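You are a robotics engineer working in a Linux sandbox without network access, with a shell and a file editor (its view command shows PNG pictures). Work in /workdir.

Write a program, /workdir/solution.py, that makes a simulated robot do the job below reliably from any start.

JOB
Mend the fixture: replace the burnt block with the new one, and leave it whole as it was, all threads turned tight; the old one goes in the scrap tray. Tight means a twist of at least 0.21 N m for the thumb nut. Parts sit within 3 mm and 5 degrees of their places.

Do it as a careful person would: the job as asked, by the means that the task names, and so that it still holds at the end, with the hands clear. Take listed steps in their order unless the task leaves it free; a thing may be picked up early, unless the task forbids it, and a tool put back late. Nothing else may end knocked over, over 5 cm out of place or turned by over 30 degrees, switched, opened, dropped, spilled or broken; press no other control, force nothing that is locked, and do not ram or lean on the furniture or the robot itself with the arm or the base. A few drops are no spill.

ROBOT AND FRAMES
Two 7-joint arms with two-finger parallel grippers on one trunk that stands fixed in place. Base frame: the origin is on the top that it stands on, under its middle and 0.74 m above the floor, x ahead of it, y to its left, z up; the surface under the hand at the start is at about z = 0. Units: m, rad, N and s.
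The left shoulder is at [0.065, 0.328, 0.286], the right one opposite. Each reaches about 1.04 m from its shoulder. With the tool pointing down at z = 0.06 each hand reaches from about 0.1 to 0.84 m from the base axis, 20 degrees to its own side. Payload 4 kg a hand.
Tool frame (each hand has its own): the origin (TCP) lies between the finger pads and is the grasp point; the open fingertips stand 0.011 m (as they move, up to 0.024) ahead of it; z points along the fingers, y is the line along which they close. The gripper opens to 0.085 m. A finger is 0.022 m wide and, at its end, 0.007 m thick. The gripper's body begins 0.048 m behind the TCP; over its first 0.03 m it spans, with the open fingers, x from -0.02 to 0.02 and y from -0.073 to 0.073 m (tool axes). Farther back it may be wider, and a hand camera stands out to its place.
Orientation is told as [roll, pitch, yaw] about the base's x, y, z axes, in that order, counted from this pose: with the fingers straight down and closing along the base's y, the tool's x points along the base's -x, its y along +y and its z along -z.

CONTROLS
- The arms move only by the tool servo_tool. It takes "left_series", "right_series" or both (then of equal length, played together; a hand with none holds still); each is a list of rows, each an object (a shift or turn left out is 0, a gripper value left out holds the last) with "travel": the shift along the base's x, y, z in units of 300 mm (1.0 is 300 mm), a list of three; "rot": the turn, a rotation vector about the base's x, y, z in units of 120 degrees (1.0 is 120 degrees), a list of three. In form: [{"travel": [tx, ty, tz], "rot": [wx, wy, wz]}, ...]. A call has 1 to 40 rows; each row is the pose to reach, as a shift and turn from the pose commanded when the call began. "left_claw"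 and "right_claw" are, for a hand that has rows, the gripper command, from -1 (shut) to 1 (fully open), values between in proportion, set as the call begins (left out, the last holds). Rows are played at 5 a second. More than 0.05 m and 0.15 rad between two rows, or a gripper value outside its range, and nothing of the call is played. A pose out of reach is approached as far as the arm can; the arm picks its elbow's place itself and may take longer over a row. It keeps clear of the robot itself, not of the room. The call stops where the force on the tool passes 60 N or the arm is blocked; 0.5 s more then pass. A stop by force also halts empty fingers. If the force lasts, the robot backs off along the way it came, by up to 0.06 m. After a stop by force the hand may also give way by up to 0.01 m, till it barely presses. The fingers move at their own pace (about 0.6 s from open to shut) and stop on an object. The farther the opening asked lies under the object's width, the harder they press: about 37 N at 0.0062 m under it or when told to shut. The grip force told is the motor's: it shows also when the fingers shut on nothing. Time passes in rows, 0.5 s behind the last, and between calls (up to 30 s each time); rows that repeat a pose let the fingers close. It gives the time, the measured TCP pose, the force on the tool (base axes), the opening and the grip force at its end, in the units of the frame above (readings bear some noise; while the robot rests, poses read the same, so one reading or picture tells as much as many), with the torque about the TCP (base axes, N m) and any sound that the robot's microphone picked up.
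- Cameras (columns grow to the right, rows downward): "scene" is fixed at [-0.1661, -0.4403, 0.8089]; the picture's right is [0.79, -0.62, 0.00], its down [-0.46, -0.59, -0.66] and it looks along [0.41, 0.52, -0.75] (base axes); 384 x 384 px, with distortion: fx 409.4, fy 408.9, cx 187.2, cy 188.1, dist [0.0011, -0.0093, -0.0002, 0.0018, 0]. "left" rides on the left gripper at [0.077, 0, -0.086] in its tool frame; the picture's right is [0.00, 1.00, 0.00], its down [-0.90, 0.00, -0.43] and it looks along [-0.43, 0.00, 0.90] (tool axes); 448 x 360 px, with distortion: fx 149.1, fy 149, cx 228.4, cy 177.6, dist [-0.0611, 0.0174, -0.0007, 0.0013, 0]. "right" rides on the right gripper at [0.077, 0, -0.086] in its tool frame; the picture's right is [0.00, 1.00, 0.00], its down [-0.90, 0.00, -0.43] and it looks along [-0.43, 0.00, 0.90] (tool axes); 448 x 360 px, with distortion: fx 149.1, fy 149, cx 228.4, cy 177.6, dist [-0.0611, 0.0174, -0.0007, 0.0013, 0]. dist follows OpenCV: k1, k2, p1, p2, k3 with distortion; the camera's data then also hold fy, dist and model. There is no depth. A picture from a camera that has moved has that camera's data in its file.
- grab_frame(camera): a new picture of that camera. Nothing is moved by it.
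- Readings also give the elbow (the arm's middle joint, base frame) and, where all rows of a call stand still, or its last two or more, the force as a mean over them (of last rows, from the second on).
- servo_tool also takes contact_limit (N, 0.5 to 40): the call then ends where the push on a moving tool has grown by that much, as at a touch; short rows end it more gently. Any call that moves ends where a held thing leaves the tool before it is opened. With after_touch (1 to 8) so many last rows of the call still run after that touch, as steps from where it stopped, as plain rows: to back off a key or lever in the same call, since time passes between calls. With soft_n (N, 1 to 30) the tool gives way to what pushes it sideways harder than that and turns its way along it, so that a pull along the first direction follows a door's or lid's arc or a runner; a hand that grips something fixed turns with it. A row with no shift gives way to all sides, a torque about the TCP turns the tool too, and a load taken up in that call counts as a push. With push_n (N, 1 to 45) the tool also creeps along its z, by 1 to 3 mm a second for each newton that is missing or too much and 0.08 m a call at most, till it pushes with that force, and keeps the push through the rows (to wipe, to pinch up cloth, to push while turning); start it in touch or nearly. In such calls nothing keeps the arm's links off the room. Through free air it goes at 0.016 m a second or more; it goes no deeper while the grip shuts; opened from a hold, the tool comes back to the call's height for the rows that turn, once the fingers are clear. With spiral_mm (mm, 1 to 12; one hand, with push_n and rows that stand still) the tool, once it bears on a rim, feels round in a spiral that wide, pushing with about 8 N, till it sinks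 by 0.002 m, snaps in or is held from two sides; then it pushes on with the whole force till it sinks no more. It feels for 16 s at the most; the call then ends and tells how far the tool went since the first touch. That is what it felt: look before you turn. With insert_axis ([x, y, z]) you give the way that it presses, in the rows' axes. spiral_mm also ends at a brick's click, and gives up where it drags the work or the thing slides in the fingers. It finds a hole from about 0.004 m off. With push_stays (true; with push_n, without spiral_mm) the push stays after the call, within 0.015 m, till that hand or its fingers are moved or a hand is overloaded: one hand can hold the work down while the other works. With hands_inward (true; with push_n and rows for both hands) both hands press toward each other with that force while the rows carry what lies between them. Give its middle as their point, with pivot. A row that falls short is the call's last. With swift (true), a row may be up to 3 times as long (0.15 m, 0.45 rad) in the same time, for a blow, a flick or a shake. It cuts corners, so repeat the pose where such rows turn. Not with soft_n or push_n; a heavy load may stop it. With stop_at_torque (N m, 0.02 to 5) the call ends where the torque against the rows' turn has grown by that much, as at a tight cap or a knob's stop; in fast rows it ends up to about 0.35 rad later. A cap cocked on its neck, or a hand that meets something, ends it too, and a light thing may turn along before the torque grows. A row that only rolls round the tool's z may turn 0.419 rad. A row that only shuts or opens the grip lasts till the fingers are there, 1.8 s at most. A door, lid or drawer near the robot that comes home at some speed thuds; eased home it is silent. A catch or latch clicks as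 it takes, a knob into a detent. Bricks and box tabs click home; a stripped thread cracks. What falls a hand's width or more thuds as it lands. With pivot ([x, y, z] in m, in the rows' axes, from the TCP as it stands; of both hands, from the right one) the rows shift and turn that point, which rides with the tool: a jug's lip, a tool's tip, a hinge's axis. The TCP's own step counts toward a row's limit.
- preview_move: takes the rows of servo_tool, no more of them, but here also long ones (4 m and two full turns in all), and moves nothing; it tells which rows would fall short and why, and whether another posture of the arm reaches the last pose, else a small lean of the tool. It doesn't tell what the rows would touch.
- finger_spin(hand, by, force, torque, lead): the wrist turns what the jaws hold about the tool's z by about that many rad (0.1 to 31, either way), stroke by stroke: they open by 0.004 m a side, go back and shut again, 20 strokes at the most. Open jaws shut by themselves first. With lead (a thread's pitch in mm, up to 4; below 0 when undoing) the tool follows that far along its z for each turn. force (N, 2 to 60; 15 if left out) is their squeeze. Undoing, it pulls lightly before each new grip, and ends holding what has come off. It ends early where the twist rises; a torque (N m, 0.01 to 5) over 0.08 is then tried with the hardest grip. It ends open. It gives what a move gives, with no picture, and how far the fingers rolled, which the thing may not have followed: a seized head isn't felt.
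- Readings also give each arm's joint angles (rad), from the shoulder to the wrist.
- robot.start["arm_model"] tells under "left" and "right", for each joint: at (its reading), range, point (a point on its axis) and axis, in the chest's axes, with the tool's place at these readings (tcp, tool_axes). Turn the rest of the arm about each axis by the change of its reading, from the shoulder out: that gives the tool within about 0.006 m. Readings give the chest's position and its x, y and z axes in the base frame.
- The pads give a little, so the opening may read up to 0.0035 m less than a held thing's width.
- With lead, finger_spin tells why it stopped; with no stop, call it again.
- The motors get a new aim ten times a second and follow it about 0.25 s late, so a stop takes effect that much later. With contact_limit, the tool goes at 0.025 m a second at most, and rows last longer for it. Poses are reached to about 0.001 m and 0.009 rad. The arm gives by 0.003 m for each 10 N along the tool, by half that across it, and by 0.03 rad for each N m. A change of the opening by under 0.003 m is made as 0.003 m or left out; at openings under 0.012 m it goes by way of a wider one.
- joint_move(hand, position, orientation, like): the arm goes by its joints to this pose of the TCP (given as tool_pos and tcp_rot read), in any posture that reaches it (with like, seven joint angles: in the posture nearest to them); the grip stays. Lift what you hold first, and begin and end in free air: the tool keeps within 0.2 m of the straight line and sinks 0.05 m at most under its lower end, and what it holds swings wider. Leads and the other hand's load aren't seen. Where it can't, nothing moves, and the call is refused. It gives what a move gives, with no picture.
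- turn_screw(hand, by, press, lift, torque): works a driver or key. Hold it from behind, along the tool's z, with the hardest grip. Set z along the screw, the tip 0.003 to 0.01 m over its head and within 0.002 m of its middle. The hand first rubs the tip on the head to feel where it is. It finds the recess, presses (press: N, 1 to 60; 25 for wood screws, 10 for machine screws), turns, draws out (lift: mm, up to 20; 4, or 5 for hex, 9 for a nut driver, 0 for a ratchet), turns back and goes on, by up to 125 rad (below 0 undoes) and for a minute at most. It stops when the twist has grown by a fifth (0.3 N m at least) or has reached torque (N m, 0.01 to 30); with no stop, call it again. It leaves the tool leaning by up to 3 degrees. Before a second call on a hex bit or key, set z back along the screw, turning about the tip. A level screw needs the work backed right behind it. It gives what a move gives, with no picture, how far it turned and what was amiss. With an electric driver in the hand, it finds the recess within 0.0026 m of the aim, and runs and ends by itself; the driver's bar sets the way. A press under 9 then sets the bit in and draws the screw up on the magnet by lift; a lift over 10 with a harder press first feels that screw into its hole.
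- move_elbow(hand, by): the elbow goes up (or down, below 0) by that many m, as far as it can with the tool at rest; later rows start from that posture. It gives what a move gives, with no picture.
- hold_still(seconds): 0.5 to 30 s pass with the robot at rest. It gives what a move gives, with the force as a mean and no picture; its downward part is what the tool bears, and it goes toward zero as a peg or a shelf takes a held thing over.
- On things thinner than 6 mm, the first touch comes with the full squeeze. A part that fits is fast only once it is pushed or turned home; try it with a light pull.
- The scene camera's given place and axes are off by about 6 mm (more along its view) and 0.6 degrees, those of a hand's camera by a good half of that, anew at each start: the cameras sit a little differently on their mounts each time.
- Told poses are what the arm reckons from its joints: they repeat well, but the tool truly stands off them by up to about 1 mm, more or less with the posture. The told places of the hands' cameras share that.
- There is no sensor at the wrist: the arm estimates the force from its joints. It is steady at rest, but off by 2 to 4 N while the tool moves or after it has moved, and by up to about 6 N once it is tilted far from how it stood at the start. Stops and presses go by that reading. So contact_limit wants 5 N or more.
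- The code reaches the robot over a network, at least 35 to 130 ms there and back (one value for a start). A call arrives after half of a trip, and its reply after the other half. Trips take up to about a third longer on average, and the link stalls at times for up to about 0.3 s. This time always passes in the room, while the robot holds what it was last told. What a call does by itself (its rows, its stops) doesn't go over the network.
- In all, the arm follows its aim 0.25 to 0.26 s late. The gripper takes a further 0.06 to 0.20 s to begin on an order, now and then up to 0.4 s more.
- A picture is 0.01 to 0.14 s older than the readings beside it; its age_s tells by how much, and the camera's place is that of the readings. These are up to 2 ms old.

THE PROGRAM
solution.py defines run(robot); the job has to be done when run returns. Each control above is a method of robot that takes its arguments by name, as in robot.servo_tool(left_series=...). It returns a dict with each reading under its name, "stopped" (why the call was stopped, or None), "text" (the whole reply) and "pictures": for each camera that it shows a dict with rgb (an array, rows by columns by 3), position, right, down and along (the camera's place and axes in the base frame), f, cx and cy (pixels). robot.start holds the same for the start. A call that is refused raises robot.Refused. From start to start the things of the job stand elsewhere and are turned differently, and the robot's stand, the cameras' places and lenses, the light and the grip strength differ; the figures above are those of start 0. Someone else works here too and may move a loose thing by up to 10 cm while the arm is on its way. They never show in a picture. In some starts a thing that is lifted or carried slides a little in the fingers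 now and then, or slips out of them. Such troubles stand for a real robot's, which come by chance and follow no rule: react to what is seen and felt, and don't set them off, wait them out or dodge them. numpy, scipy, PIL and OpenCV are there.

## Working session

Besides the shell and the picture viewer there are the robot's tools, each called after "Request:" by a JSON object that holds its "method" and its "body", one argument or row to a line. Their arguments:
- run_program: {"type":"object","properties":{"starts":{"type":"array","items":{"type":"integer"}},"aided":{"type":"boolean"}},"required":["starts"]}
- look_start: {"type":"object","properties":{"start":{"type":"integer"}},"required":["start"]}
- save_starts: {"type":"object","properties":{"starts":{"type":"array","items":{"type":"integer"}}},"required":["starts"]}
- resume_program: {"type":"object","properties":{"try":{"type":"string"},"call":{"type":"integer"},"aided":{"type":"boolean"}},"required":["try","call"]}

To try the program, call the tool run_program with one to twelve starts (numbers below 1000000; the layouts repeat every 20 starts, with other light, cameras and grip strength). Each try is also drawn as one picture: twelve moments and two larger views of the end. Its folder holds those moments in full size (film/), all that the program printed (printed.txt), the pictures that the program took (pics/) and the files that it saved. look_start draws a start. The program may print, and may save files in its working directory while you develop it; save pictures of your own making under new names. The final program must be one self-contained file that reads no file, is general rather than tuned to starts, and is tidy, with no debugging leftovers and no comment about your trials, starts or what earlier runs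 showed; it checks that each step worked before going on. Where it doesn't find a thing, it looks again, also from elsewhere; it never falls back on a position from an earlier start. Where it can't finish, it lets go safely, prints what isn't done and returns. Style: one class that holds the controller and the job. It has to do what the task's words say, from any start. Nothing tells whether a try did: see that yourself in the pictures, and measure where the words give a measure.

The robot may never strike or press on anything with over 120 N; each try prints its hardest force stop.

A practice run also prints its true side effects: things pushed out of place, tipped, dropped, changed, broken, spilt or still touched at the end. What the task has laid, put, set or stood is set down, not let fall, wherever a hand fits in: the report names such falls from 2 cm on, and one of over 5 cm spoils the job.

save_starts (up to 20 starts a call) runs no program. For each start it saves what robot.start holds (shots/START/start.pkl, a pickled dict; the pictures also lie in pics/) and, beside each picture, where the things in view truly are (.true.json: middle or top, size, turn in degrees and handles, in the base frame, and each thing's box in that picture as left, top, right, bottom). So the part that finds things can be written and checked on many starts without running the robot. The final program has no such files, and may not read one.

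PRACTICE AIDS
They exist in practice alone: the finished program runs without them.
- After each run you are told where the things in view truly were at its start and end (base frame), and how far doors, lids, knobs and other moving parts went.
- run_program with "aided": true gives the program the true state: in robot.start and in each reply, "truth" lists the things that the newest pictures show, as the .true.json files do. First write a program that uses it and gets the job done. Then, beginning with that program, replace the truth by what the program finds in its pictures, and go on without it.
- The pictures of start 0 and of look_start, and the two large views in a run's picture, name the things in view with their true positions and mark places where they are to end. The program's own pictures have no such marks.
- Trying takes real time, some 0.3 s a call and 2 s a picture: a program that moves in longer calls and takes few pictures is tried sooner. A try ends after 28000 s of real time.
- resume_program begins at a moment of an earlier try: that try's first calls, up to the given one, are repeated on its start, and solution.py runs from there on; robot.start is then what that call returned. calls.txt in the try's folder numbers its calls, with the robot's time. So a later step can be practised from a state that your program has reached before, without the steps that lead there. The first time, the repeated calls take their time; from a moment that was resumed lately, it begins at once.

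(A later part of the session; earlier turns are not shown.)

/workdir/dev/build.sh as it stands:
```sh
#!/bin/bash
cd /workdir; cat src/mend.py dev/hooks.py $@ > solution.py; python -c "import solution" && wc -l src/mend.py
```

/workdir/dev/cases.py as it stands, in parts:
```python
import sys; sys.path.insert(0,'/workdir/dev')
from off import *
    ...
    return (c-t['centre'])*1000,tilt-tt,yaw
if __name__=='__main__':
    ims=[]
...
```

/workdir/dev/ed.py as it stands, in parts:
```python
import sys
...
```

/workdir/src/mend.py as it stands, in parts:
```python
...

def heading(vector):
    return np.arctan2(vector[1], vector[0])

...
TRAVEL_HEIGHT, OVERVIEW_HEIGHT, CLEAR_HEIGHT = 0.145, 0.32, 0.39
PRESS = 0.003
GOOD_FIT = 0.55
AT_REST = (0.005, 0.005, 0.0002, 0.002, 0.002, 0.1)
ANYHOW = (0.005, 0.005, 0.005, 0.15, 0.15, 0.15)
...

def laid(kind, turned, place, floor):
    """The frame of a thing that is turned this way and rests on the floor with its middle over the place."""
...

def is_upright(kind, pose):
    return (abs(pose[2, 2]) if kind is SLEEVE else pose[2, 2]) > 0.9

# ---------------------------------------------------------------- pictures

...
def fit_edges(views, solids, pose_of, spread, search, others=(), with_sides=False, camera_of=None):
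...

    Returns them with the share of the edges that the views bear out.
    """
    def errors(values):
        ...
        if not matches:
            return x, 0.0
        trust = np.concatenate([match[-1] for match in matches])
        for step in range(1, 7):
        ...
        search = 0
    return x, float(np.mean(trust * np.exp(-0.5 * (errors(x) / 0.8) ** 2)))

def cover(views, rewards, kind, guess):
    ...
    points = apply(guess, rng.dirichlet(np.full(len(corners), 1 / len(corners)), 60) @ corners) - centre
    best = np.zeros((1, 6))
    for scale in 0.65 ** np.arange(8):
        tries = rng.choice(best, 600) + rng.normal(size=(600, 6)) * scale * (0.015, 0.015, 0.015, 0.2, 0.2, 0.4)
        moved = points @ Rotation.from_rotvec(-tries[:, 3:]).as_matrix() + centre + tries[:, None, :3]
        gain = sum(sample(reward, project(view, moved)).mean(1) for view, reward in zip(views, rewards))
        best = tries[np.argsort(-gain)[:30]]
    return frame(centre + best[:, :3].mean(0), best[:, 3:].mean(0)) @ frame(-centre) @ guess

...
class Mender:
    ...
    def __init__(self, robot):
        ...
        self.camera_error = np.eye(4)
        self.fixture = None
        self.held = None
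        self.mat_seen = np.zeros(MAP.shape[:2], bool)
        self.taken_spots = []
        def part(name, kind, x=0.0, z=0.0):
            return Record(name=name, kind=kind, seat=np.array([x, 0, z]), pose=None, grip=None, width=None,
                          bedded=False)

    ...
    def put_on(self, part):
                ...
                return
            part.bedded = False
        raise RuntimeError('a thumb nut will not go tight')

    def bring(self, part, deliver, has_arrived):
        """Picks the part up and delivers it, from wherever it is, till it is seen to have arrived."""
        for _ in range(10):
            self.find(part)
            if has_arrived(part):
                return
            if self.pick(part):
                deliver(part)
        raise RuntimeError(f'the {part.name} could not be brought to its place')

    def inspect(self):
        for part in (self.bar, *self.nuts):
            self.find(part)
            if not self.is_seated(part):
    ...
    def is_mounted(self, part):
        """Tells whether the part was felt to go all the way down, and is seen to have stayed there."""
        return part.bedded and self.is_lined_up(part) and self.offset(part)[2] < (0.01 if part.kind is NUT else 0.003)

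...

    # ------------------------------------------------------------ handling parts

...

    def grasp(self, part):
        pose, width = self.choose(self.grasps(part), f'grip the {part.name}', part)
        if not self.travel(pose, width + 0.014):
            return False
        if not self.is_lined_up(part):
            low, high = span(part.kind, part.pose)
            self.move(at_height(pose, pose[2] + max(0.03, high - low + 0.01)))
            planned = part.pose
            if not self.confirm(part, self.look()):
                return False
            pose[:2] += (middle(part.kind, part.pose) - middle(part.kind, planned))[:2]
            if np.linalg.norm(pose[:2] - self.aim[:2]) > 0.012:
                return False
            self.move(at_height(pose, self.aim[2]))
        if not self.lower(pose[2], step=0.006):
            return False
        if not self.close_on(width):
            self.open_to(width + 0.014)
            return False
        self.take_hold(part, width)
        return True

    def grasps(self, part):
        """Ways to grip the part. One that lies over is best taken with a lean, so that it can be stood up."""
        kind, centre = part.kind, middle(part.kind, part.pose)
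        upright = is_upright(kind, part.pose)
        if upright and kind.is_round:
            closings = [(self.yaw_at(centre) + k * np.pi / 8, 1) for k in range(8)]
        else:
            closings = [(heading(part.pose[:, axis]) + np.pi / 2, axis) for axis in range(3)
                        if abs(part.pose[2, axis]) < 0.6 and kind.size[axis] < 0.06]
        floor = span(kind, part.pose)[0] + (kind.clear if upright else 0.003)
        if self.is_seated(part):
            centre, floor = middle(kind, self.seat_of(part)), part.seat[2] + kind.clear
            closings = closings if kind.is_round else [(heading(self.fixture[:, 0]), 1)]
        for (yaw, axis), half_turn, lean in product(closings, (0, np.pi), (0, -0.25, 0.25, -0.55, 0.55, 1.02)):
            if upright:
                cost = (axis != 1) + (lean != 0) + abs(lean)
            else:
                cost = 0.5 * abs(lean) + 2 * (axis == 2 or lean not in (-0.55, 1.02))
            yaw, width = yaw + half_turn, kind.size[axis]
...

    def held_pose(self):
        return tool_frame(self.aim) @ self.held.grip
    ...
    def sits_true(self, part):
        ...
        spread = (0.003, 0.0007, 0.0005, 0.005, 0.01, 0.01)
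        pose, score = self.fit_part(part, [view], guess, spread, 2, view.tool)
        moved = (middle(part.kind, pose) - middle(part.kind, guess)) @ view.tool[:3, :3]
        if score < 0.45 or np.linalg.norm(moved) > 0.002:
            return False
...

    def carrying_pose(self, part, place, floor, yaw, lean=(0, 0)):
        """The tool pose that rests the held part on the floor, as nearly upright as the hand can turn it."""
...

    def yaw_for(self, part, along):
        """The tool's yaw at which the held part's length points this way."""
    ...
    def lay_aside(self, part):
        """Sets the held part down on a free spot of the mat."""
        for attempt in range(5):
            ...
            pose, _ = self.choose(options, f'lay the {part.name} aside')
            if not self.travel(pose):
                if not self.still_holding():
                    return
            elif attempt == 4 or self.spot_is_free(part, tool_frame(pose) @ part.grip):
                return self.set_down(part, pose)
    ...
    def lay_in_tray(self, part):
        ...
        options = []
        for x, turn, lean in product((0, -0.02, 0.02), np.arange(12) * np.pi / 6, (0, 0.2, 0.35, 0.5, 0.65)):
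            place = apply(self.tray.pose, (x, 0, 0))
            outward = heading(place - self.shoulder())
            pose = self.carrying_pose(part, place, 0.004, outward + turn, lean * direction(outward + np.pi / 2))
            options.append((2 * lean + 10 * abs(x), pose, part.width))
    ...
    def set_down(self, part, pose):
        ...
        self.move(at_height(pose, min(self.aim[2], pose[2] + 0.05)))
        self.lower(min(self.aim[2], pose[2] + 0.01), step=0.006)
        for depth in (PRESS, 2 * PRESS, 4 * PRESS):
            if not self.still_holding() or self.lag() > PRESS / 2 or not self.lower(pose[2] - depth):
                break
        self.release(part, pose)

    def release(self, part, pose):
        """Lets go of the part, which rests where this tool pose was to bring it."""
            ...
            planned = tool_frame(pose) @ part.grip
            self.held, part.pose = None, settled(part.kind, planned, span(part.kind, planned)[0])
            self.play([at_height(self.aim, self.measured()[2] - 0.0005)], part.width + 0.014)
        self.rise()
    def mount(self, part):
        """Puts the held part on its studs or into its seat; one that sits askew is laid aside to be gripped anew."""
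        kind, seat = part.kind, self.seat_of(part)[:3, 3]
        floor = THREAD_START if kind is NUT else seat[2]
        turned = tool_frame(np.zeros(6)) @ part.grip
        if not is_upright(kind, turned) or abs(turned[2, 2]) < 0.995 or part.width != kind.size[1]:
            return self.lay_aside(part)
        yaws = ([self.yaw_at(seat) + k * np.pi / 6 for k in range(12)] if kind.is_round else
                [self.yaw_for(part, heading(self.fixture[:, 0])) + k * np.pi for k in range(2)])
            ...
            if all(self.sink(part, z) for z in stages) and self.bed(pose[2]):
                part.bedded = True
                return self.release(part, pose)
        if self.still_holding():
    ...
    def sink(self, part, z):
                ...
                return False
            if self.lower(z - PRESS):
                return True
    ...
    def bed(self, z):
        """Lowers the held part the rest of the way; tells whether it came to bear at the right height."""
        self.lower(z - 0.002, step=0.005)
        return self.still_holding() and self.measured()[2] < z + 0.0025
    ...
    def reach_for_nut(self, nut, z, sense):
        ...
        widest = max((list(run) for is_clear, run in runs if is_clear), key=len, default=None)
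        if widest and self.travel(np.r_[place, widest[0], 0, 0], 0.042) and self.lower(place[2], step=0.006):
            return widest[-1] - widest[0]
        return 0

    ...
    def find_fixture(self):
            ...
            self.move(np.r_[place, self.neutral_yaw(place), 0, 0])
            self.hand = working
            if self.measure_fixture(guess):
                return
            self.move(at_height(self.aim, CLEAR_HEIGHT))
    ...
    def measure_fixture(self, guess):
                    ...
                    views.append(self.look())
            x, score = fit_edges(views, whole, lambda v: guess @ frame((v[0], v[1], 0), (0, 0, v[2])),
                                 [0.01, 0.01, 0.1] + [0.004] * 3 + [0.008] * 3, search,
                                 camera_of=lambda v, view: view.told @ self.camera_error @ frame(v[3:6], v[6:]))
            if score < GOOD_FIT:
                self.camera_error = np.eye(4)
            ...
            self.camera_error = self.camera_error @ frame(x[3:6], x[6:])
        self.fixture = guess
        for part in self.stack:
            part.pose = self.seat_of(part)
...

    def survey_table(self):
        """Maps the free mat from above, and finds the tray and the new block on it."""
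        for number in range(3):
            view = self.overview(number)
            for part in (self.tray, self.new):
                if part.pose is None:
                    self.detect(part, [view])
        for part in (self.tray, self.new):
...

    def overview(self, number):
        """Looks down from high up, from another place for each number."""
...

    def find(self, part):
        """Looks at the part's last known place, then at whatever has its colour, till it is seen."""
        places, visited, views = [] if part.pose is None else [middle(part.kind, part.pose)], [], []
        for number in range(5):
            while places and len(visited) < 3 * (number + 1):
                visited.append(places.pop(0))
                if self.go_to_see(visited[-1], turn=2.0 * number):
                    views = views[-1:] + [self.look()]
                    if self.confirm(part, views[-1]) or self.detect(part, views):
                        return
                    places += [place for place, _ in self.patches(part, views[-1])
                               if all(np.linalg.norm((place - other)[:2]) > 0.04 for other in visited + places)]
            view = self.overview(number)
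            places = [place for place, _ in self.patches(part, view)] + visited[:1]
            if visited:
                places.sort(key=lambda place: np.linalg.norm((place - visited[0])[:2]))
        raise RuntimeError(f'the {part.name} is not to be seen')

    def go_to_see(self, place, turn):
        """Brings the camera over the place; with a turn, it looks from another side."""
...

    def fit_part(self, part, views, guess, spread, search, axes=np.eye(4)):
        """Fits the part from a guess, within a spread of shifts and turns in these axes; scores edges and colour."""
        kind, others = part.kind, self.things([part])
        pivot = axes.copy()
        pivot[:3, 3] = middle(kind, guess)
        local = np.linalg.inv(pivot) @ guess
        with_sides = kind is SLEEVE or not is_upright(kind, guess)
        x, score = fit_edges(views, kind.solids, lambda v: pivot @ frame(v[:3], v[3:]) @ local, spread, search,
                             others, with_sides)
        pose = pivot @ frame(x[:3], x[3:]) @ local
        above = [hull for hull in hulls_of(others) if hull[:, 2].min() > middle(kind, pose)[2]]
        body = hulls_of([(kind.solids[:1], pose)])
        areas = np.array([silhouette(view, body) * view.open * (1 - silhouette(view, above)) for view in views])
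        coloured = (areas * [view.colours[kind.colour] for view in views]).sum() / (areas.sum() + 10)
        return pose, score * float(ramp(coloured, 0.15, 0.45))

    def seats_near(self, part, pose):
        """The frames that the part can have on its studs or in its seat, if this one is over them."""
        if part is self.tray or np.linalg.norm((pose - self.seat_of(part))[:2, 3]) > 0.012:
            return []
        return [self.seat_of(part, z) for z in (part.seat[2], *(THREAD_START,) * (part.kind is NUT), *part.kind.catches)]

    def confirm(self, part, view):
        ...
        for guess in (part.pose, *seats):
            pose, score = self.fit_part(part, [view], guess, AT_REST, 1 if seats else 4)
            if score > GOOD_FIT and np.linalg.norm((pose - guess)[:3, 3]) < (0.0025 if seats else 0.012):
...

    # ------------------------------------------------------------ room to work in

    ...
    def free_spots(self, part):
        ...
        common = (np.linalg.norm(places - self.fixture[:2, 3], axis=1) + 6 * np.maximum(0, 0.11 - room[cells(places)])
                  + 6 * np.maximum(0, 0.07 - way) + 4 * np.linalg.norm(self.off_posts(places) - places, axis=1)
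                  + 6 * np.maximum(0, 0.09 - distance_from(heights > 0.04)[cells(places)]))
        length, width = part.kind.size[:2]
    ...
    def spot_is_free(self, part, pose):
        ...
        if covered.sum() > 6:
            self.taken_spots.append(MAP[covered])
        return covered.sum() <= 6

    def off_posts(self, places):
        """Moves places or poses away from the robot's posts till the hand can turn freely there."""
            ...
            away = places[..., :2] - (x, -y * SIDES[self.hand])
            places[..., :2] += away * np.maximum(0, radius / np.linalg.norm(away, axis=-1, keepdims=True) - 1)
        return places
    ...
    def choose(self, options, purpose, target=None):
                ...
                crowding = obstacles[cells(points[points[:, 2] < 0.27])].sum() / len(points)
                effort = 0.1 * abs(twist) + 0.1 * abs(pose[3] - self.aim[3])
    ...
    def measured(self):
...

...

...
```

```bash
cd /workdir; cat > /tmp/e.py <<'E'
import sys; sys.path.insert(0,'/workdir/dev')
from ed import edit
edit('src/mend.py',
('''    Returns them with the share of the edges that the views bear out.
''','''    Returns them, and for each point of the edges how well the views bear it out.
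'''),
('''            return x, 0.0
''','''            return x, np.zeros(1)
'''),
('''    return x, float(np.mean(trust * np.exp(-0.5 * (errors(x) / 0.8) ** 2)))''','''    return x, trust * np.exp(-0.5 * (errors(x) / 0.8) ** 2)'''),
('''            x, score = fit_edges(views, whole, lambda v: guess @ frame((v[0], v[1], 0), (0, 0, v[2])),
                                 [0.01, 0.01, 0.1] + [0.004] * 3 + [0.008] * 3, search,
                                 camera_of=lambda v, view: view.told @ self.camera_error @ frame(v[3:6], v[6:]))
            if score < GOOD_FIT:''','''            x, support = fit_edges(views, whole, lambda v: guess @ frame((v[0], v[1], 0), (0, 0, v[2])),
                                   [0.01, 0.01, 0.1] + [0.004] * 3 + [0.008] * 3, search,
                                   camera_of=lambda v, view: view.told @ self.camera_error @ frame(v[3:6], v[6:]))
            if support.mean() < GOOD_FIT:'''),
('''def laid(kind''','''def jogged(kind, pose, shift, turn):
    """The frame of a thing that is turned about its middle and shifted."""
    centre = middle(kind, pose)
    return frame(centre + shift, turn) @ frame(-centre) @ pose


def laid(kind'''),
('''    return frame(centre + best[:, :3].mean(0), best[:, 3:].mean(0)) @ frame(-centre) @ guess''',
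'''    return jogged(kind, guess, *np.split(best.mean(0), 2))'''),
('''        pose, score = self.fit_part(part, [view], guess, spread, 2, view.tool)
        moved = (middle(part.kind, pose) - middle(part.kind, guess)) @ view.tool[:3, :3]
        if score < 0.45 or''','''        fit = self.fit_part(part, [view], guess, spread, 2, view.tool)
        moved = (middle(part.kind, fit.pose) - middle(part.kind, guess)) @ view.tool[:3, :3]
        if fit.score < 0.45 or'''),
(('''    def survey_table(self):''','''    def overview('''),'''    def survey_table(self):
        """Maps the free mat from above, and finds the tray and the new block on it."""
        views = [self.overview(number) for number in range(3)]
        for part in (self.tray, self.new):
            self.search(part, self.fixture[:3, 3], views[:2])

'''),
(('''    def find(self, part):''','''    def go_to_see('''),'''    def find(self, part):
        """Looks at the part's last known place, and searches for it if it is not there."""
        place = middle(part.kind, part.pose)
        self.go_to_see(place, 0)
        view = self.look()
        if not self.confirm(part, view):
            self.search(part, place, [view])

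    def search(self, part, near, views):
        """Looks from three sides at the likeliest patches of the part's colour; then looks over the table anew."""
        for number in range(6):
            for place in self.patches(part, near, views or [self.overview(number - 1)])[:2 + number // 2]:
                views = [self.look() for turn in (0, 1.6, -3.2) if self.go_to_see(place, turn * (-1) ** number)]
                if len(views) > 1 and self.detect(part, views, place):
                    return
            views = []
        raise RuntimeError(f'the {part.name} is not to be seen')

'''),
(('''    def fit_part(self''','''    def seats_near('''),'''    def fit_part(self, part, views, guess, spread, search, axes=np.eye(4)):
        """Fits the part from a guess, within a spread of shifts and turns in these axes.

        The fit's score tells how well edges and colour agree, its weight how much of the pictures it explains.
        """
        kind, others = part.kind, self.things([part])
        pivot = axes.copy()
        pivot[:3, 3] = middle(kind, guess)
        local = np.linalg.inv(pivot) @ guess
        with_sides = kind is SLEEVE or len(views) > 1 or not is_upright(kind, guess)
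        x, support = fit_edges(views, kind.solids, lambda v: pivot @ frame(v[:3], v[3:]) @ local, spread, search,
                               others, with_sides)
        pose = pivot @ frame(x[:3], x[3:]) @ local
        above = [hull for hull in hulls_of(others) if hull[:, 2].min() > middle(kind, pose)[2]]
        body = hulls_of([(kind.solids[:1], pose)])
        areas = np.array([silhouette(view, body) * view.open * (1 - silhouette(view, above)) for view in views])
        coloured = (areas * [view.colours[kind.colour] for view in views]).sum() / (areas.sum() + 10)
        likely = ramp(coloured, 0.15, 0.45) * (span(kind, pose)[0] > -0.004)
        return Record(pose=pose, score=likely * support.mean(), weight=likely * (support - 0.2).sum())

'''),
(('''            pose, score = self.fit_part(part, [view], guess, AT_REST, 1 if seats else 4)''','''    # ------------------------------------------------------------ room to work in'''),
'''            fit = self.fit_part(part, [view], guess, AT_REST, 1 if seats else 4)
            if fit.score > GOOD_FIT and np.linalg.norm((fit.pose - guess)[:3, 3]) < (0.0025 if seats else 0.012):
                part.pose = fit.pose
                return True
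        return False

    def detect(self, part, views, place):
        """Tries the part near the place, lying every way it can; tells whether the views show it there."""
        kind, rng, fits = part.kind, np.random.default_rng(0), []
        rewards = [self.reward(part, view) for view in views]
        turns = [frame(turn=(0, 0, quarters * np.pi / 2)) @ frame(turn=rest)
                 for rest in kind.rests for quarters in range(2 if rest in (UPRIGHT, OVERTURNED) else 4)]
        guesses = [cover(views, rewards, kind, frame(place - middle(kind, turned)) @ turned) for turned in turns]
        for _ in range(4):
            fits += [self.fit_part(part, views, guess, ANYHOW, 2) for guess in guesses]
            fits = sorted(fits, key=lambda fit: -fit.weight)[:4]
            guesses = [jogged(kind, fit.pose, *rng.normal(size=(2, 3)) * [[0.002], [0.2]]) for fit in fits * 3]
            guesses += [jogged(kind, fit.pose, 0, fit.pose[:3, 0] * np.pi) for fit in fits[:2]]
            guesses += [settled(kind, fit.pose, span(kind, fit.pose)[0]) for fit in fits[:2]]
        resting = [self.fit_part(part, views, guess, AT_REST, 2) for fit in fits
                   for guess in self.seats_near(part, fit.pose) + [settled(kind, fit.pose, z) for z in FLOORS]
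                   if abs(middle(kind, guess)[2] - middle(kind, fit.pose)[2]) < 0.006]
        best = max([fit for fit in resting if fit.weight > 0.9 * fits[0].weight] or fits, key=lambda fit: fit.weight)
        self.best = best
        if best.score > GOOD_FIT:
            part.pose = best.pose
        return best.score > GOOD_FIT

    def reward(self, part, view):
        """Above 0 where the view has a small patch of the part's colour that nothing known explains."""
        rival = 'brass' if part.kind.colour in ('brass', 'brown') else 'pale'
        unlike = [other for other in (*self.stack, self.new, self.tray) if other.kind.colour != rival]
        known = silhouette(view, hulls_of(self.things([part, *unlike]))[1:])
        coloured = view.colours[part.kind.colour]
        reward = (2 * coloured - 1 - cv2.blur(coloured, (61, 61))) * (1 - cv2.dilate(known, brush(3))) * view.open
        return cv2.GaussianBlur(reward, (0, 0), 1)

    def patches(self, part, near, views):
        """Places on or by the mat that have the part's colour, the clearest and nearest first."""
        level, width = 0.02, part.kind.size[1]
        seen = np.max([from_above(view, np.maximum(self.reward(part, view), 0), level) for view in views], 0)
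        fine, broad = (cv2.GaussianBlur(seen, (0, 0), size * width / CELL) for size in (0.3, 0.9))
        on_mat = distance_from(self.mat_seen | (self.heights([part]) > 0)) < 0.03
        strength = (fine - broad) * on_mat * (MAP[..., 0] > -0.03)
        peaks = (strength > 0.08) & (strength == cv2.dilate(strength, brush(int(2 * part.kind.size[0] / CELL))))
        places = MAP[peaks]
        order = np.argsort(np.linalg.norm(places - near[:2], axis=1) - strength[peaks])
        return [np.r_[place, level] for place in places[order]]

'''),
('''only_rolls = shift < 0.004 and np.abs(np.r_[goal[4:], start[4:]]).max() < 1e-6''','''only_rolls = shift < 0.004 and np.abs(np.r_[(goal - start)[:2], goal[4:], start[4:]]).max() < 1e-6'''),
)
E
python /tmp/e.py; cd dev; cat > t_det.py <<'E'
import os; os.environ['OMP_NUM_THREADS']=os.environ['OPENBLAS_NUM_THREADS']='1'
from cases import *
from multiprocessing import Pool
cv2.setNumThreads(1)
C=list(cases())
def errs(part,pose,t):
    e,_,yaw=errors(part,pose,t); tilt=np.degrees(np.arccos(np.clip(pose[2,2],-1,1))); tt=t['tilt']
    if part.kind is SLEEVE: tilt,tt=min(tilt,180-tilt),min(tt,180-tt)
    ok=np.linalg.norm(e)<4.5 and abs(tilt-tt)<12 and (abs(yaw)<10 or abs(pose[2,0])>0.7)
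    return ok,f'e{np.linalg.norm(e):.1f} t{tilt:.0f} y{yaw:.0f}'
def one(n):
    R,idx,t=C[n]; m,part,views=load(R,idx); t0=time.time(); c=np.array(t['centre'])
    _,v0,l0=R.state(max(i for i in range(idx[0]) if R.L[i]['doing'] and R.L[i]['doing'][0]=='drop'))
    near=middle(part.kind,part.pose); P=m.patches(part,near,[v0]); d=[np.linalg.norm((p-c)[:2]) for p in P]
    rank=next((i for i,x in enumerate(d) if x<max(0.03,part.kind.size[0]*0.5)),None)
    inview=sample(v0.open,project(v0,c[None]))[0]>0.5
    place=P[rank] if rank is not None else np.r_[c[:2]+0.005,0.02]
    m.detect(part,views,place); b=m.best; ok,txt=errs(part,b.pose,t); dt=time.time()-t0
    neg=[]
    if 'neg' in sys.argv:
        for p in [p for p in m.patches(part,near,views[:1]) if np.linalg.norm((p-c)[:2])>0.04+part.kind.size[0]*0.5 and np.linalg.norm((p-c)[:2])<0.16][:2]:
            m.detect(part,views,p)
            if np.linalg.norm(middle(part.kind,m.best.pose)-c)>0.02: neg.append((round(m.best.score,2),np.round(middle(part.kind,m.best.pose)*1000).tolist()))
    return n,ok and b.score>GOOD_FIT,f"{n:2d} {part.name.split()[-1]:6s} z{t['centre'][2]*1000:2.0f} t{t['tilt']:3d} {b.score:.2f} {txt:16s} rank {rank}/{len(P)} {'' if inview else 'unseen'} {dt:.0f}s",b.score,rank if inview else -1,neg,part.name
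if __name__=='__main__':
    sel=[int(a) for a in sys.argv[1:] if a.isdigit()] or range(len(C))
    out=Pool(2).map(one,sel,1)
    for n,ok,line,s,rank,neg,_ in out:
        if not ok or 'all' in sys.argv or rank is None or rank>1: print('OK ' if ok else 'BAD',line)
    print(sum(o[1] for o in out),'of',len(out),'ranks',[o[4] for o in out]); 
    for k in sorted({o[6] for o in out}): print(k,sorted(round(float(o[3]),2) for o in out if o[6]==k))
    print('neg',sorted([(float(x[0]),o[0],o[6],x[1]) for o in out for x in o[5]],reverse=True)[:12])
E
time python t_det.py neg
```

```text
BAD  2 sleeve z 9 t 90 0.51 e33.5 t65 y0     rank 0/19  3s
BAD  4 bar    z22 t 89 0.41 e115.3 t76 y-81  rank 0/5  4s
BAD 10 sleeve z 9 t 90 0.83 e3.2 t77 y0      rank 0/13  3s
BAD 12 bar    z13 t 90 0.48 e79.3 t76 y-14   rank 0/5  5s
BAD 25 plate  z21 t 16 0.33 e22.6 t0 y-0     rank 0/2  4s
BAD 26 block  z13 t  0 0.31 e6.4 t0 y13      rank 0/4  3s
BAD 31 plate  z20 t176 0.73 e2.4 t4 y-0      rank 0/3  4s
BAD 44 nut    z 8 t180 0.78 e3.1 t13 y0      rank 0/1  3s
OK  46 bar    z13 t 90 0.69 e0.4 t90 y0      rank None/4  4s
OK  52 bar    z17 t 90 0.79 e0.9 t89 y-0     rank None/4  5s
OK  55 plate  z65 t 55 0.73 e1.4 t54 y-0     rank None/2  3s
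62 of 70 ranks [0, 0, 0, 0, 0, 0, 0, 0, 0, 0, 0, 0, 0, 0, 0, 0, 0, 0, 0, 0, 0, 0, 0, 0, 0, 0, 0, 0, 0, 0, 0, 0, 0, 0, 0, 0, 0, 0, 0, 0, 0, 0, 0, 0, 0, 0, None, 0, 0, 0, 0, 0, None, 0, 0, None, 0, 0, 0, 0, 0, 0, 0, 0, 0, 0, 0, 0, 0, 0]
bridge bar [0.41, 0.48, 0.68, 0.69, 0.69, 0.75, 0.76, 0.78, 0.79, 0.87]
burnt block [0.31, 0.6, 0.64, 0.64, 0.74]
nest plate [0.33, 0.72, 0.73, 0.73, 0.73, 0.74, 0.75, 0.75, 0.83]
new block [0.59, 0.62, 0.68, 0.72, 0.74, 0.77]
sleeve [0.51, 0.66, 0.73, 0.74, 0.74, 0.77, 0.81, 0.83, 0.84, 0.84, 0.85, 0.88, 0.89, 0.9, 0.92, 0.94, 0.95, 0.95, 0.97]
thumb nut [0.59, 0.62, 0.63, 0.63, 0.67, 0.69, 0.69, 0.75, 0.75, 0.76, 0.77, 0.77, 0.77, 0.77, 0.78, 0.79, 0.8, 0.8, 0.8, 0.8, 0.86]
neg [(0.94, 41, 'sleeve', [121.0, 179.0, 31.0]), (0.91, 23, 'sleeve', [184.0, 160.0, 23.0]), (0.83, 67, 'sleeve', [214.0, 148.0, 46.0]), (0.77, 51, 'thumb nut', [207.0, 1.0, 102.0]), (0.71, 45, 'thumb nut', [133.0, 178.0, 8.0]), (0.68, 11, 'sleeve', [264.0, 265.0, 25.0]), (0.6, 0, 'sleeve', [-11.0, -49.0, 85.0]), (0.58, 53, 'sleeve', [167.0, 128.0, 16.0]), (0.57, 10, 'sleeve', [258.0, 256.0, 37.0]), (0.55, 40, 'sleeve', [215.0, 229.0, 38.0]), (0.51, 62, 'thumb nut', [297.0, 64.0, 27.0]), (0.51, 11, 'sleeve', [172.0, 248.0, 25.0])]
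real	3m0.135s
user	5m53.577s
sys	0m1.212s
```

```bash
cd /workdir; cat > /tmp/e.py <<'E'
import sys; sys.path.insert(0,'/workdir/dev')
from ed import edit
edit('src/mend.py',
('''def heading(vector):''','''def tool_pose(tool):
    tilt = tilt_of(-tool[:3, 2])
    return np.r_[tool[:3, 3], heading(-tool[:3, 0] @ frame(turn=(*tilt, 0))[:3, :3]), tilt]


def heading(vector):'''),
('''PRESS = 0.003
''','''# The hand can lean far with its camera up, but less far with its camera down.
FAR_LEAN, LEAN = 1.02, 0.55
PRESS = 0.003
'''),
('GOOD_FIT = 0.55\n','GOOD_FIT, SURE_FIT = 0.55, 0.68\n'),
(('''def is_upright(''','''# ---------------------------------------------------------------- pictures'''),'''def overturned(kind, pose):
    return jogged(kind, pose, 0, pose[:3, 0] * np.pi)


def righted(kind, pose):
    """The same frame, but with its z upward for a sleeve, whose ends are alike."""
    return overturned(kind, pose) if kind is SLEEVE and pose[2, 2] < -0.1 else pose


def is_level(pose):
    return pose[2, 2] > 0.999


'''),
('''    best = np.zeros((1, 6))
    for scale in 0.65 ** np.arange(8):
        tries = rng.choice(best, 600) + rng.normal(size=(600, 6)) * scale * (0.015, 0.015, 0.015, 0.2, 0.2, 0.4)
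''','''    best, reach = np.zeros((1, 6)), 0.008 + 0.2 * kind.size[0]
    for scale in 0.7 ** np.arange(10):
        tries = rng.choice(best, 1000) + rng.normal(size=(1000, 6)) * scale * (reach, reach, 0.012, 0.12, 0.12, 0.45)
'''),
('''            return Record(name=name, kind=kind, seat=np.array([x, 0, z]), pose=None, grip=None, width=None,
                          bedded=False)''','''            return Record(name=name, kind=kind, seat=np.array([x, 0, z]), pose=None, grip=None, width=None,
                          square=False, state='found')'''),
('''        self.fixture = None
''','''        self.fixture = None
        self.good_posture = None
'''),
('''            part.bedded = False
''','''            part.state = 'found'
'''),
(('''        """Picks the part up and delivers it''','''        raise RuntimeError(f'the {part.name} could not be brought'''),
'''        """Picks the part up and delivers it, from wherever it is, till it is seen to have arrived.

        A part that could not be gripped squarely is laid aside first, to be gripped anew.
        """
        for _ in range(14):
            self.regain_posture()
            self.find(part)
            if has_arrived(part):
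                return
            if self.pick(part):
                (deliver if part.square else self.lay_aside)(part)
'''),
(('''        return part.bedded and self.is_lined_up''','''    # ------------------------------------------------------------ handling parts'''),
'''        return (part.state == 'bedded' and self.is_lined_up(part)
                and self.offset(part)[2] < (0.01 if part.kind is NUT else 0.003))

    def is_aside(self, part):
        return part.state == 'set down' and part.pose[2, 2] > 0.98 and part.pose[2, 3] < 0.003

    def is_in_tray(self, part):
        place = apply(np.linalg.inv(self.tray.pose), middle(part.kind, part.pose))
        return part.state == 'set down' and (np.abs(place) < [0.052, 0.037, 0.02]).all()

'''),
(('''    def grasp(self, part):''','''    def held_pose('''),'''    def grasp(self, part):
        """Shuts the fingers on the part, after a last look from close by if it lies loose."""
        if self.is_seated(part):
            part.pose = self.seat_of(part)
        pose, width = self.choose(self.grasps(part), f'grip the {part.name}', part)
        across = tool_frame(pose)[:3, 1]
        back = np.cross(across, np.cross((0, 0, 1), across)) * max(0.03, np.ptp(span(part.kind, part.pose)) + 0.01)
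        if not self.travel(pose + np.r_[back, 0, 0, 0], width + 0.014):
            return False
        if not self.is_lined_up(part):
            self.move(pose + np.r_[back, 0, 0, 0])
            planned = part.pose
            if not self.confirm(part, self.look()):
                return False
            shift = (middle(part.kind, part.pose) - middle(part.kind, planned)) * (1, 1, 0)
            if np.linalg.norm(shift) > 0.012 or abs(part.pose[2, 2] - planned[2, 2]) > 0.2:
                return False
            part.pose = frame(shift) @ planned
            pose[:3] += shift
            self.move(pose + np.r_[back, 0, 0, 0])
        if self.lower(pose, step=0.006) and self.close_on(width):
            self.take_hold(part, width)
            return True
        self.open_to(width + 0.014)
        return False

    def closings(self, part):
        """The lines along which the fingers can close on the part, with its width along each."""
        kind, axes = part.kind, part.pose[:3, :3].T
        lines = [(axes[k], kind.size[k]) for k in ((2,) if kind.is_round else (0, 1, 2)) if kind.size[k] < 0.06]
        if kind.is_round:
            yaw = self.yaw_at(part.pose[:3, 3]) if is_level(part.pose) else heading(axes[2])
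            first = np.cross(axes[2], (*direction(yaw), 0)) if is_level(part.pose) else (*direction(yaw + np.pi / 2), 0)
            lines += [(apply(frame(turn=axes[2] * k * np.pi / 8), first), kind.size[1]) for k in range(8)]
        return [(sign * line, width) for line, width in lines if abs(line[2]) < 0.85 for sign in (1, -1)]

    def grasps(self, part):
        """Ways to grip the part. One that lies over is best taken with a lean, so that it can be stood up."""
        kind, centre = part.kind, middle(part.kind, part.pose)
        corners = np.clip(np.concatenate([solid.corners for solid in kind.solids]), -0.03, 0.03)
        clear = kind.clear if part.pose[2, 2] > 0.9 else 0.003
        for (across, width), lean in product(self.closings(part), (0, -0.25, 0.25, -LEAN, LEAN, FAR_LEAN)):
            down = tool_frame(np.r_[0, 0, 0, heading(across) - np.pi / 2, 0, 0])
            down = down @ frame(turn=(-np.arcsin(across[2]), 0, 0))
            tool = down @ frame(turn=(0, lean, 0))
            up = righted(kind, tool_frame(np.zeros(6)) @ tool.T @ part.pose)[:3, 2]
            askew = np.arccos(min(up[2], 1))
            left_over = max(0, askew - (LEAN if up[0] > 0.3 else FAR_LEAN))
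            cost = ((askew > 0.04) + (width != kind.size[1]) + 0.3 * abs(lean) + 0.5 * askew + 2 * left_over
                    + 2 * abs(across[2]))
            depth = ((apply(part.pose, corners) - centre) @ down[:3, 2]).max() - clear
            for along, short in product((0, -0.035, 0.035) if kind.size[0] > 0.1 else (0,), (0, 0.003, 0.007)):
                if short < depth + 0.001:
                    pads = depth - short - 0.008 * np.cos(lean) - 0.011 * abs(np.sin(lean))
                    place = centre + along * part.pose[:3, 0] + pads * down[:3, 2]
                    pose = tool_pose(frame(place - tool[:3, 2] * (fingertip(width) - 0.008)) @ tool)
                    yield cost + 40 * abs(along) + 250 * short, pose, width

    def take_hold(self, part, width):
        """Notes how the part lies in the fingers, which have just centred it."""
        level = tool_frame(np.zeros(6))
        turned = level @ np.linalg.inv(tool_frame(np.r_[self.measured()[:3], self.aim[3:]])) @ part.pose
        turned[1, 3] -= middle(part.kind, turned)[1]
        part.grip, part.width = level @ righted(part.kind, turned), width
        part.square = is_level(part.pose) and is_level(turned) and width == part.kind.size[1] and abs(turned[0, 3]) < 0.005
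        part.state, self.held = 'held', part

'''),
(('''    def carrying_pose(''','''    def yaw_for('''),'''    def carrying_pose(self, part, place, floor, yaw, lean=(0, 0), most=FAR_LEAN):
        """The tool pose that rests the held part on the floor, as nearly upright as this much tilt can turn it."""
        tilt = -tilt_of((tool_frame(np.r_[0, 0, 0, yaw, 0, 0]) @ part.grip)[:3, 2])
        pose = np.r_[0, 0, 0, yaw, lean + tilt * most / max(most, np.linalg.norm(tilt))]
        turned = tool_frame(pose) @ part.grip
        pose[:3] = (laid(part.kind, turned, place, floor) - turned)[:3, 3]
        if not part.square:
            pose[2] -= min(0, apply(tool_frame(pose), hand_points(part.width + 0.014))[:, 2].min() - 0.001)
        return pose

'''),
(('''        """Sets the held part down on a free spot of the mat."""''','''            if not self.travel(pose):
                if not self.still_holding():
                    return
'''),'''        """Sets the held part down on a free spot of the mat, upright or turned toward that."""
        for attempt in range(5):
            options = []
            for cost, spot, yaws in self.free_spots(part):
                for yaw, most in product(yaws, (FAR_LEAN,) if part.square else (FAR_LEAN, LEAN, 0.01)):
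                    pose = self.carrying_pose(part, spot, 0, yaw, most=most)
                    planned = tool_frame(pose) @ part.grip
                    left_over = np.arccos(min(planned[2, 2], 1))
                    options.append((cost + 8 * left_over + 200 * span(part.kind, planned)[0], pose, part.width))
            pose, _ = self.choose(options, f'lay the {part.name} aside')
'''),
('''        for x, turn, lean in product((0, -0.02, 0.02), np.arange(12) * np.pi / 6, (0, 0.2, 0.35, 0.5, 0.65)):
            place = apply(self.tray.pose, (x, 0, 0))
            outward = heading(place - self.shoulder())
''','''        for x, turn, lean, aside in product((0, -0.02, 0.02), np.arange(12) * np.pi / 6, (0, 0.2, 0.35, 0.5),
                                            (0, -0.6, 0.6, -1.2, 1.2)):
            place = apply(self.tray.pose, (x, 0, 0))
            outward = heading(place - self.shoulder()) + aside
'''),
('''        self.lower(min(self.aim[2], pose[2] + 0.01), step=0.006)
        for depth in (PRESS, 2 * PRESS, 4 * PRESS):
            if not self.still_holding() or self.lag() > PRESS / 2 or not self.lower(pose[2] - depth):
                break
        self.release(part, pose)

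    def release(self, part, pose):''','''        self.lower(at_height(pose, min(self.aim[2], pose[2] + 0.01)), step=0.006)
        for depth in (PRESS, 2 * PRESS, 4 * PRESS):
            if not self.still_holding() or self.lag() > PRESS / 2 or not self.lower(at_height(pose, pose[2] - depth)):
                break
        self.release(part, pose, 'set down')

    def release(self, part, pose, state):'''),
('''            self.held, part.pose = None, settled(part.kind, planned, span(part.kind, planned)[0])
''','''            part.pose = settled(part.kind, planned, span(part.kind, planned)[0] if part.square else 0)
            part.state, self.held = state, None
'''),
('''        turned = tool_frame(np.zeros(6)) @ part.grip
        if not is_upright(kind, turned) or abs(turned[2, 2]) < 0.995 or part.width != kind.size[1]:
            return self.lay_aside(part)
''',''),
('''one that sits askew is laid aside to be gripped anew."""''','''one that has slid in the fingers is laid aside."""'''),
('''                part.bedded = True
                return self.release(part, pose)''','''                return self.release(part, pose, 'bedded')'''),
('''            if self.lower(z - PRESS):''','''            if self.lower(at_height(self.aim, z - PRESS)):'''),
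('''        self.lower(z - 0.002, step=0.005)''','''        self.lower(at_height(self.aim, z - 0.002), step=0.005)'''),
('''        if widest and self.travel(np.r_[place, widest[0], 0, 0], 0.042) and self.lower(place[2], step=0.006):
            return widest[-1] - widest[0]
''','''        if widest:
            start = np.r_[place, widest[0], 0, 0]
            if self.travel(start, 0.042) and self.lower(start, step=0.006):
                return widest[-1] - widest[0]
'''),
('''                self.held = None
            self.open_to(0.042)''','''                self.held = None
            self.open_to(0.042)'''),
('''        self.fixture = guess
''','''        self.fixture = guess
'''),
('''            self.hand = working
''','''            self.hand = working
            self.good_posture = self.aim, self.reading[working + '_joint angles']
'''),
(('''        for number in range(6):
            for place in self.patches''','''    def go_to_see('''),'''        for number in range(6):
            fits = []
            for place in self.patches(part, near, views or [self.overview(number - 1)])[:2 + number // 2]:
                views = [self.look() for turn in (0, 1.6, -3.2) if self.go_to_see(place, turn * (-1) ** number)]
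                if len(views) > 1:
                    fits.append(self.detect(part, views, place))
                    if fits[-1].score > SURE_FIT:
                        break
            best, views = max(fits, key=lambda fit: fit.score, default=None), []
            if best and best.score > GOOD_FIT:
                part.pose = righted(part.kind, best.pose)
                return
        raise RuntimeError(f'the {part.name} is not to be seen')

'''),
('''or not is_upright(kind, guess)''','''or guess[2, 2] < 0.9'''),
('''        likely = ramp(coloured, 0.15, 0.45) * (span(kind, pose)[0] > -0.004)
''','''        likely = ramp(coloured, 0.15, 0.45) * (span(kind, pose)[0] > -0.004)
'''),
(('''    def detect(self''','''    def reward('''),'''    def detect(self, part, views, place):
        """The best fit of the part near the place, of all the ways that it can lie."""
        def side_up(fit):
            return tuple(np.round(0.72 * fit.pose[2, :3]))

        def weight(fit):
            corners = apply(fit.pose, np.concatenate([solid.corners for solid in kind.solids]))
            is_borne = (corners[:, 2] - near_heights[cells(corners)]).min() < 0.012
            return fit.weight * is_borne

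        kind, rng, fits = part.kind, np.random.default_rng(0), []
        rewards = [self.reward(part, view) for view in views]
        near_heights = cv2.dilate(self.heights([part]), brush(int(kind.size[0] / CELL)))
        turns = [frame(turn=(0, 0, quarters * np.pi / 2)) @ frame(turn=rest)
                 for rest in kind.rests for quarters in range(2 if rest in (UPRIGHT, OVERTURNED) else 4)]
        guesses = [frame(place - middle(kind, turned)) @ turned for turned in turns]
        guesses += [cover(views, rewards, kind, guess) for guess in guesses]
        for _ in range(4):
            fits += [self.fit_part(part, views, guess, ANYHOW, 2) for guess in guesses]
            fits = [max(alike, key=weight) for _, alike in groupby(sorted(fits, key=side_up), key=side_up)]
            fits = sorted(fits, key=weight, reverse=True)[:3]
            guesses = [jogged(kind, fit.pose, *rng.normal(size=(2, 3)) * [[0.003], [0.2]]) for fit in fits * 3]
            guesses += [settled(kind, fit.pose, span(kind, fit.pose)[0]) for fit in fits]
            guesses += [overturned(kind, fits[0].pose)]
        resting = [self.fit_part(part, views, guess, AT_REST, 2) for fit in fits
                   for guess in self.seats_near(part, fit.pose) + [settled(kind, fit.pose, z) for z in FLOORS]
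                   if abs(middle(kind, guess)[2] - middle(kind, fit.pose)[2]) < 0.006]
        return max([fit for fit in resting if weight(fit) > 0.85 * weight(fits[0])] or fits, key=weight)

'''),
('''cv2.dilate(strength, brush(int(2 * part.kind.size[0] / CELL))))''','''cv2.dilate(strength, brush(int(part.kind.size[0] / CELL) + 8)))'''),
('''                  + 6 * np.maximum(0, 0.07 - way) + 4 * np.linalg.norm(self.off_posts(places) - places, axis=1)
''','''                  + 6 * np.maximum(0, 0.07 - way) + 6 * np.linalg.norm(self.off_posts(places, 0.05) - places, axis=1)
'''),
('''            self.taken_spots.append(MAP[covered])''','''            self.taken_spots.append(MAP[covered | (footprint > 0)])'''),
('''    def off_posts(self, places):''','''    def off_posts(self, places, spare=0.0):'''),
('''np.maximum(0, radius / np.linalg.norm(away, axis=-1, keepdims=True) - 1)''','''np.maximum(0, (radius + spare) / np.linalg.norm(away, axis=-1)[..., None] - 1)'''),
('''                effort = 0.1 * abs(twist) + 0.1 * abs(pose[3] - self.aim[3])
''','''                outward = -tool[:2, 2] @ direction(self.neutral_yaw(pose))
                effort = 0.1 * abs(twist) + 0.1 * abs(pose[3] - self.aim[3]) + 3 * max(0, outward - 0.45)
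'''),
(('''        place = np.array(self.reading[self.hand + '_tool_pos'])''','''    def lag('''),'''        turn = Rotation.from_euler('xyz', self.reading[self.hand + '_tcp_rot']).as_rotvec()
        pose = tool_pose(frame(self.reading[self.hand + '_tool_pos'], turn) @ tool_frame(np.zeros(6)))
        wound = self.neutral_yaw(pose) + self.wrist_angle()
        pose[3] = wound + wrap(pose[3] - wound)
        return pose

    def wrist_angle(self):
        return -SIDES[self.hand] * self.reading[self.hand + '_joint angles'][6]

    def regain_posture(self):
        """A far lean can leave the arm twisted, so that the wrist runs out of turn; this sets it right, high up."""
        self.rise()
        self.move(self.off_posts(np.r_[self.aim[:4], 0, 0]) if np.hypot(*self.aim[4:]) > 0.01 else self.aim)
        if abs(self.aim[3] - self.neutral_yaw(self.aim) - self.wrist_angle()) > 1.3:
            pose, angles = self.good_posture
            self.travel(pose)
            self.reading = self.robot.joint_move(hand=self.hand, position=pose[:3].tolist(),
                                                 orientation=[0, 0, float(wrap(pose[3]))], like=list(angles))
            self.aim = self.measured()

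'''),
('''    def lower(self, z, step=0.003):
        """Lowers the tool gently to this height; tells whether it got there without bearing on anything."""
        for _ in range(4):
            if self.move(at_height(self.aim, z), step=step, guard=8):''','''    def lower(self, pose, step=0.003):
        """Lowers the tool gently to this pose; tells whether it got there without bearing on anything."""
        for _ in range(4):
            if self.move(pose, step=step, guard=8):'''),
)
edit('dev/t_det.py',("m.detect(part,views,place); b=m.best;","b=m.detect(part,views,place);"),
('''            m.detect(part,views,p)
''','''            m.best=m.detect(part,views,p)
'''))
E
python /tmp/e.py; cd dev; time python t_det.py neg
```

```text
BAD  4 bar    z22 t 89 0.55 e49.0 t93 y1     rank 0/8  4s
BAD 10 sleeve z 9 t 90 0.83 e3.2 t77 y0      rank 0/13  2s
BAD 12 bar    z13 t 90 0.49 e106.4 t76 y-14  rank 0/8  4s
BAD 17 plate  z18 t 29 0.37 e101.6 t0 y-32   rank 0/6  3s
BAD 25 plate  z21 t 16 0.38 e63.9 t165 y2    rank 0/3  2s
BAD 26 block  z13 t  0 0.31 e19.6 t90 y87    rank 0/4  4s
BAD 55 plate  z65 t 55 0.00 e74.8 t166 y49   rank 0/3  3s
BAD 61 bar    z26 t147 0.00 e213.5 t172 y22  rank 0/5  4s
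BAD 65 bar    z11 t180 0.15 e49.5 t180 y0    rank 0/5  4s
61 of 70 ranks [0, 0, 0, 0, 0, 0, 0, 0, 0, 0, 0, 0, 0, 0, 0, 0, 0, 0, 0, 0, 0, 0, 0, 0, 0, 0, 0, 0, 0, 0, 0, 0, 0, 0, 0, 0, 0, 0, 0, 0, 0, 0, 0, 0, 0, 0, 0, 0, 0, 0, 0, 0, 1, 0, 0, 0, 0, 0, 0, 0, 0, 0, 0, 0, 0, 0, 0, 0, 0, 0]
bridge bar [0.0, 0.15, 0.49, 0.55, 0.68, 0.69, 0.72, 0.75, 0.78, 0.87]
burnt block [0.31, 0.59, 0.62, 0.64, 0.71]
nest plate [0.0, 0.37, 0.38, 0.72, 0.73, 0.74, 0.75, 0.83, 0.87]
new block [0.59, 0.61, 0.63, 0.68, 0.71, 0.77]
sleeve [0.65, 0.74, 0.74, 0.74, 0.74, 0.76, 0.78, 0.82, 0.83, 0.84, 0.84, 0.88, 0.89, 0.9, 0.94, 0.94, 0.94, 0.94, 0.97]
thumb nut [0.59, 0.59, 0.61, 0.63, 0.63, 0.67, 0.68, 0.69, 0.75, 0.75, 0.76, 0.77, 0.77, 0.77, 0.77, 0.78, 0.79, 0.79, 0.8, 0.8, 0.85]
neg [(0.95, 41, 'sleeve', [121.0, 179.0, 31.0]), (0.77, 67, 'sleeve', [214.0, 148.0, 46.0]), (0.77, 67, 'sleeve', [214.0, 148.0, 46.0]), (0.74, 54, 'sleeve', [180.0, 103.0, 17.0]), (0.71, 45, 'thumb nut', [133.0, 178.0, 8.0]), (0.71, 23, 'sleeve', [181.0, 153.0, 33.0]), (0.65, 46, 'bridge bar', [-117.0, -193.0, 23.0]), (0.61, 30, 'sleeve', [429.0, 14.0, 12.0]), (0.59, 10, 'sleeve', [264.0, 258.0, 32.0]), (0.58, 65, 'bridge bar', [367.0, 48.0, 39.0]), (0.58, 13, 'sleeve', [361.0, 93.0, 17.0]), (0.57, 30, 'sleeve', [374.0, 279.0, 12.0])]
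real	3m8.451s
user	6m9.048s
sys	0m1.320s
```

```bash
cd /workdir/dev; cat > /tmp/a.py <<'E'
import sys; sys.path.insert(0,'/workdir/dev')
from t_det import *
ims=[]
for n in (4,12,17,25,26,65):
    R,idx,t=C[n]; m,part,views=load(R,idx); c=np.array(t['centre'])
    _,v0,l0=R.state(max(i for i in range(idx[0]) if R.L[i]['doing'] and R.L[i]['doing'][0]=='drop'))
    P=m.patches(part,middle(part.kind,part.pose),[v0]); print(n,c,np.round(P[:3],3).tolist())
    for v in views[:2]:
        r=m.reward(part,v); u=project(v,c)
        M=np.array([[1.4,0,(95-u[0])*1.4],[0,1.4,(80-u[1])*1.4]])
        ims+=[cv2.warpAffine(x.astype(np.float32),M,(266,224)) for x in (v.image*1.3,r*127+128)]
sheet(ims,4)
E
python /tmp/a.py
```

```text
4 [0.28 0.17 0.02] [[0.338, 0.16, 0.02], [0.12, 0.115, 0.02], [0.003, -0.04, 0.02]]
12 [0.26 0.22 0.01] [[0.302, 0.25, 0.02], [0.353, 0.025, 0.02], [0.02, 0.045, 0.02]]
17 [0.26 0.3  0.02] [[0.23, 0.335, 0.02], [0.348, 0.375, 0.02], [0.08, 0.348, 0.02]]
25 [0.28 0.22 0.02] [[0.28, 0.158, 0.02], [0.288, 0.27, 0.02], [0.095, 0.312, 0.02]]
26 [0.11 0.   0.01] [[0.11, 0.018, 0.02], [0.52, 0.17, 0.02], [0.59, 0.233, 0.02]]
65 [0.1  0.13 0.01] [[0.1, 0.175, 0.02], [0.085, 0.295, 0.02], [0.375, 0.288, 0.02]]
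```

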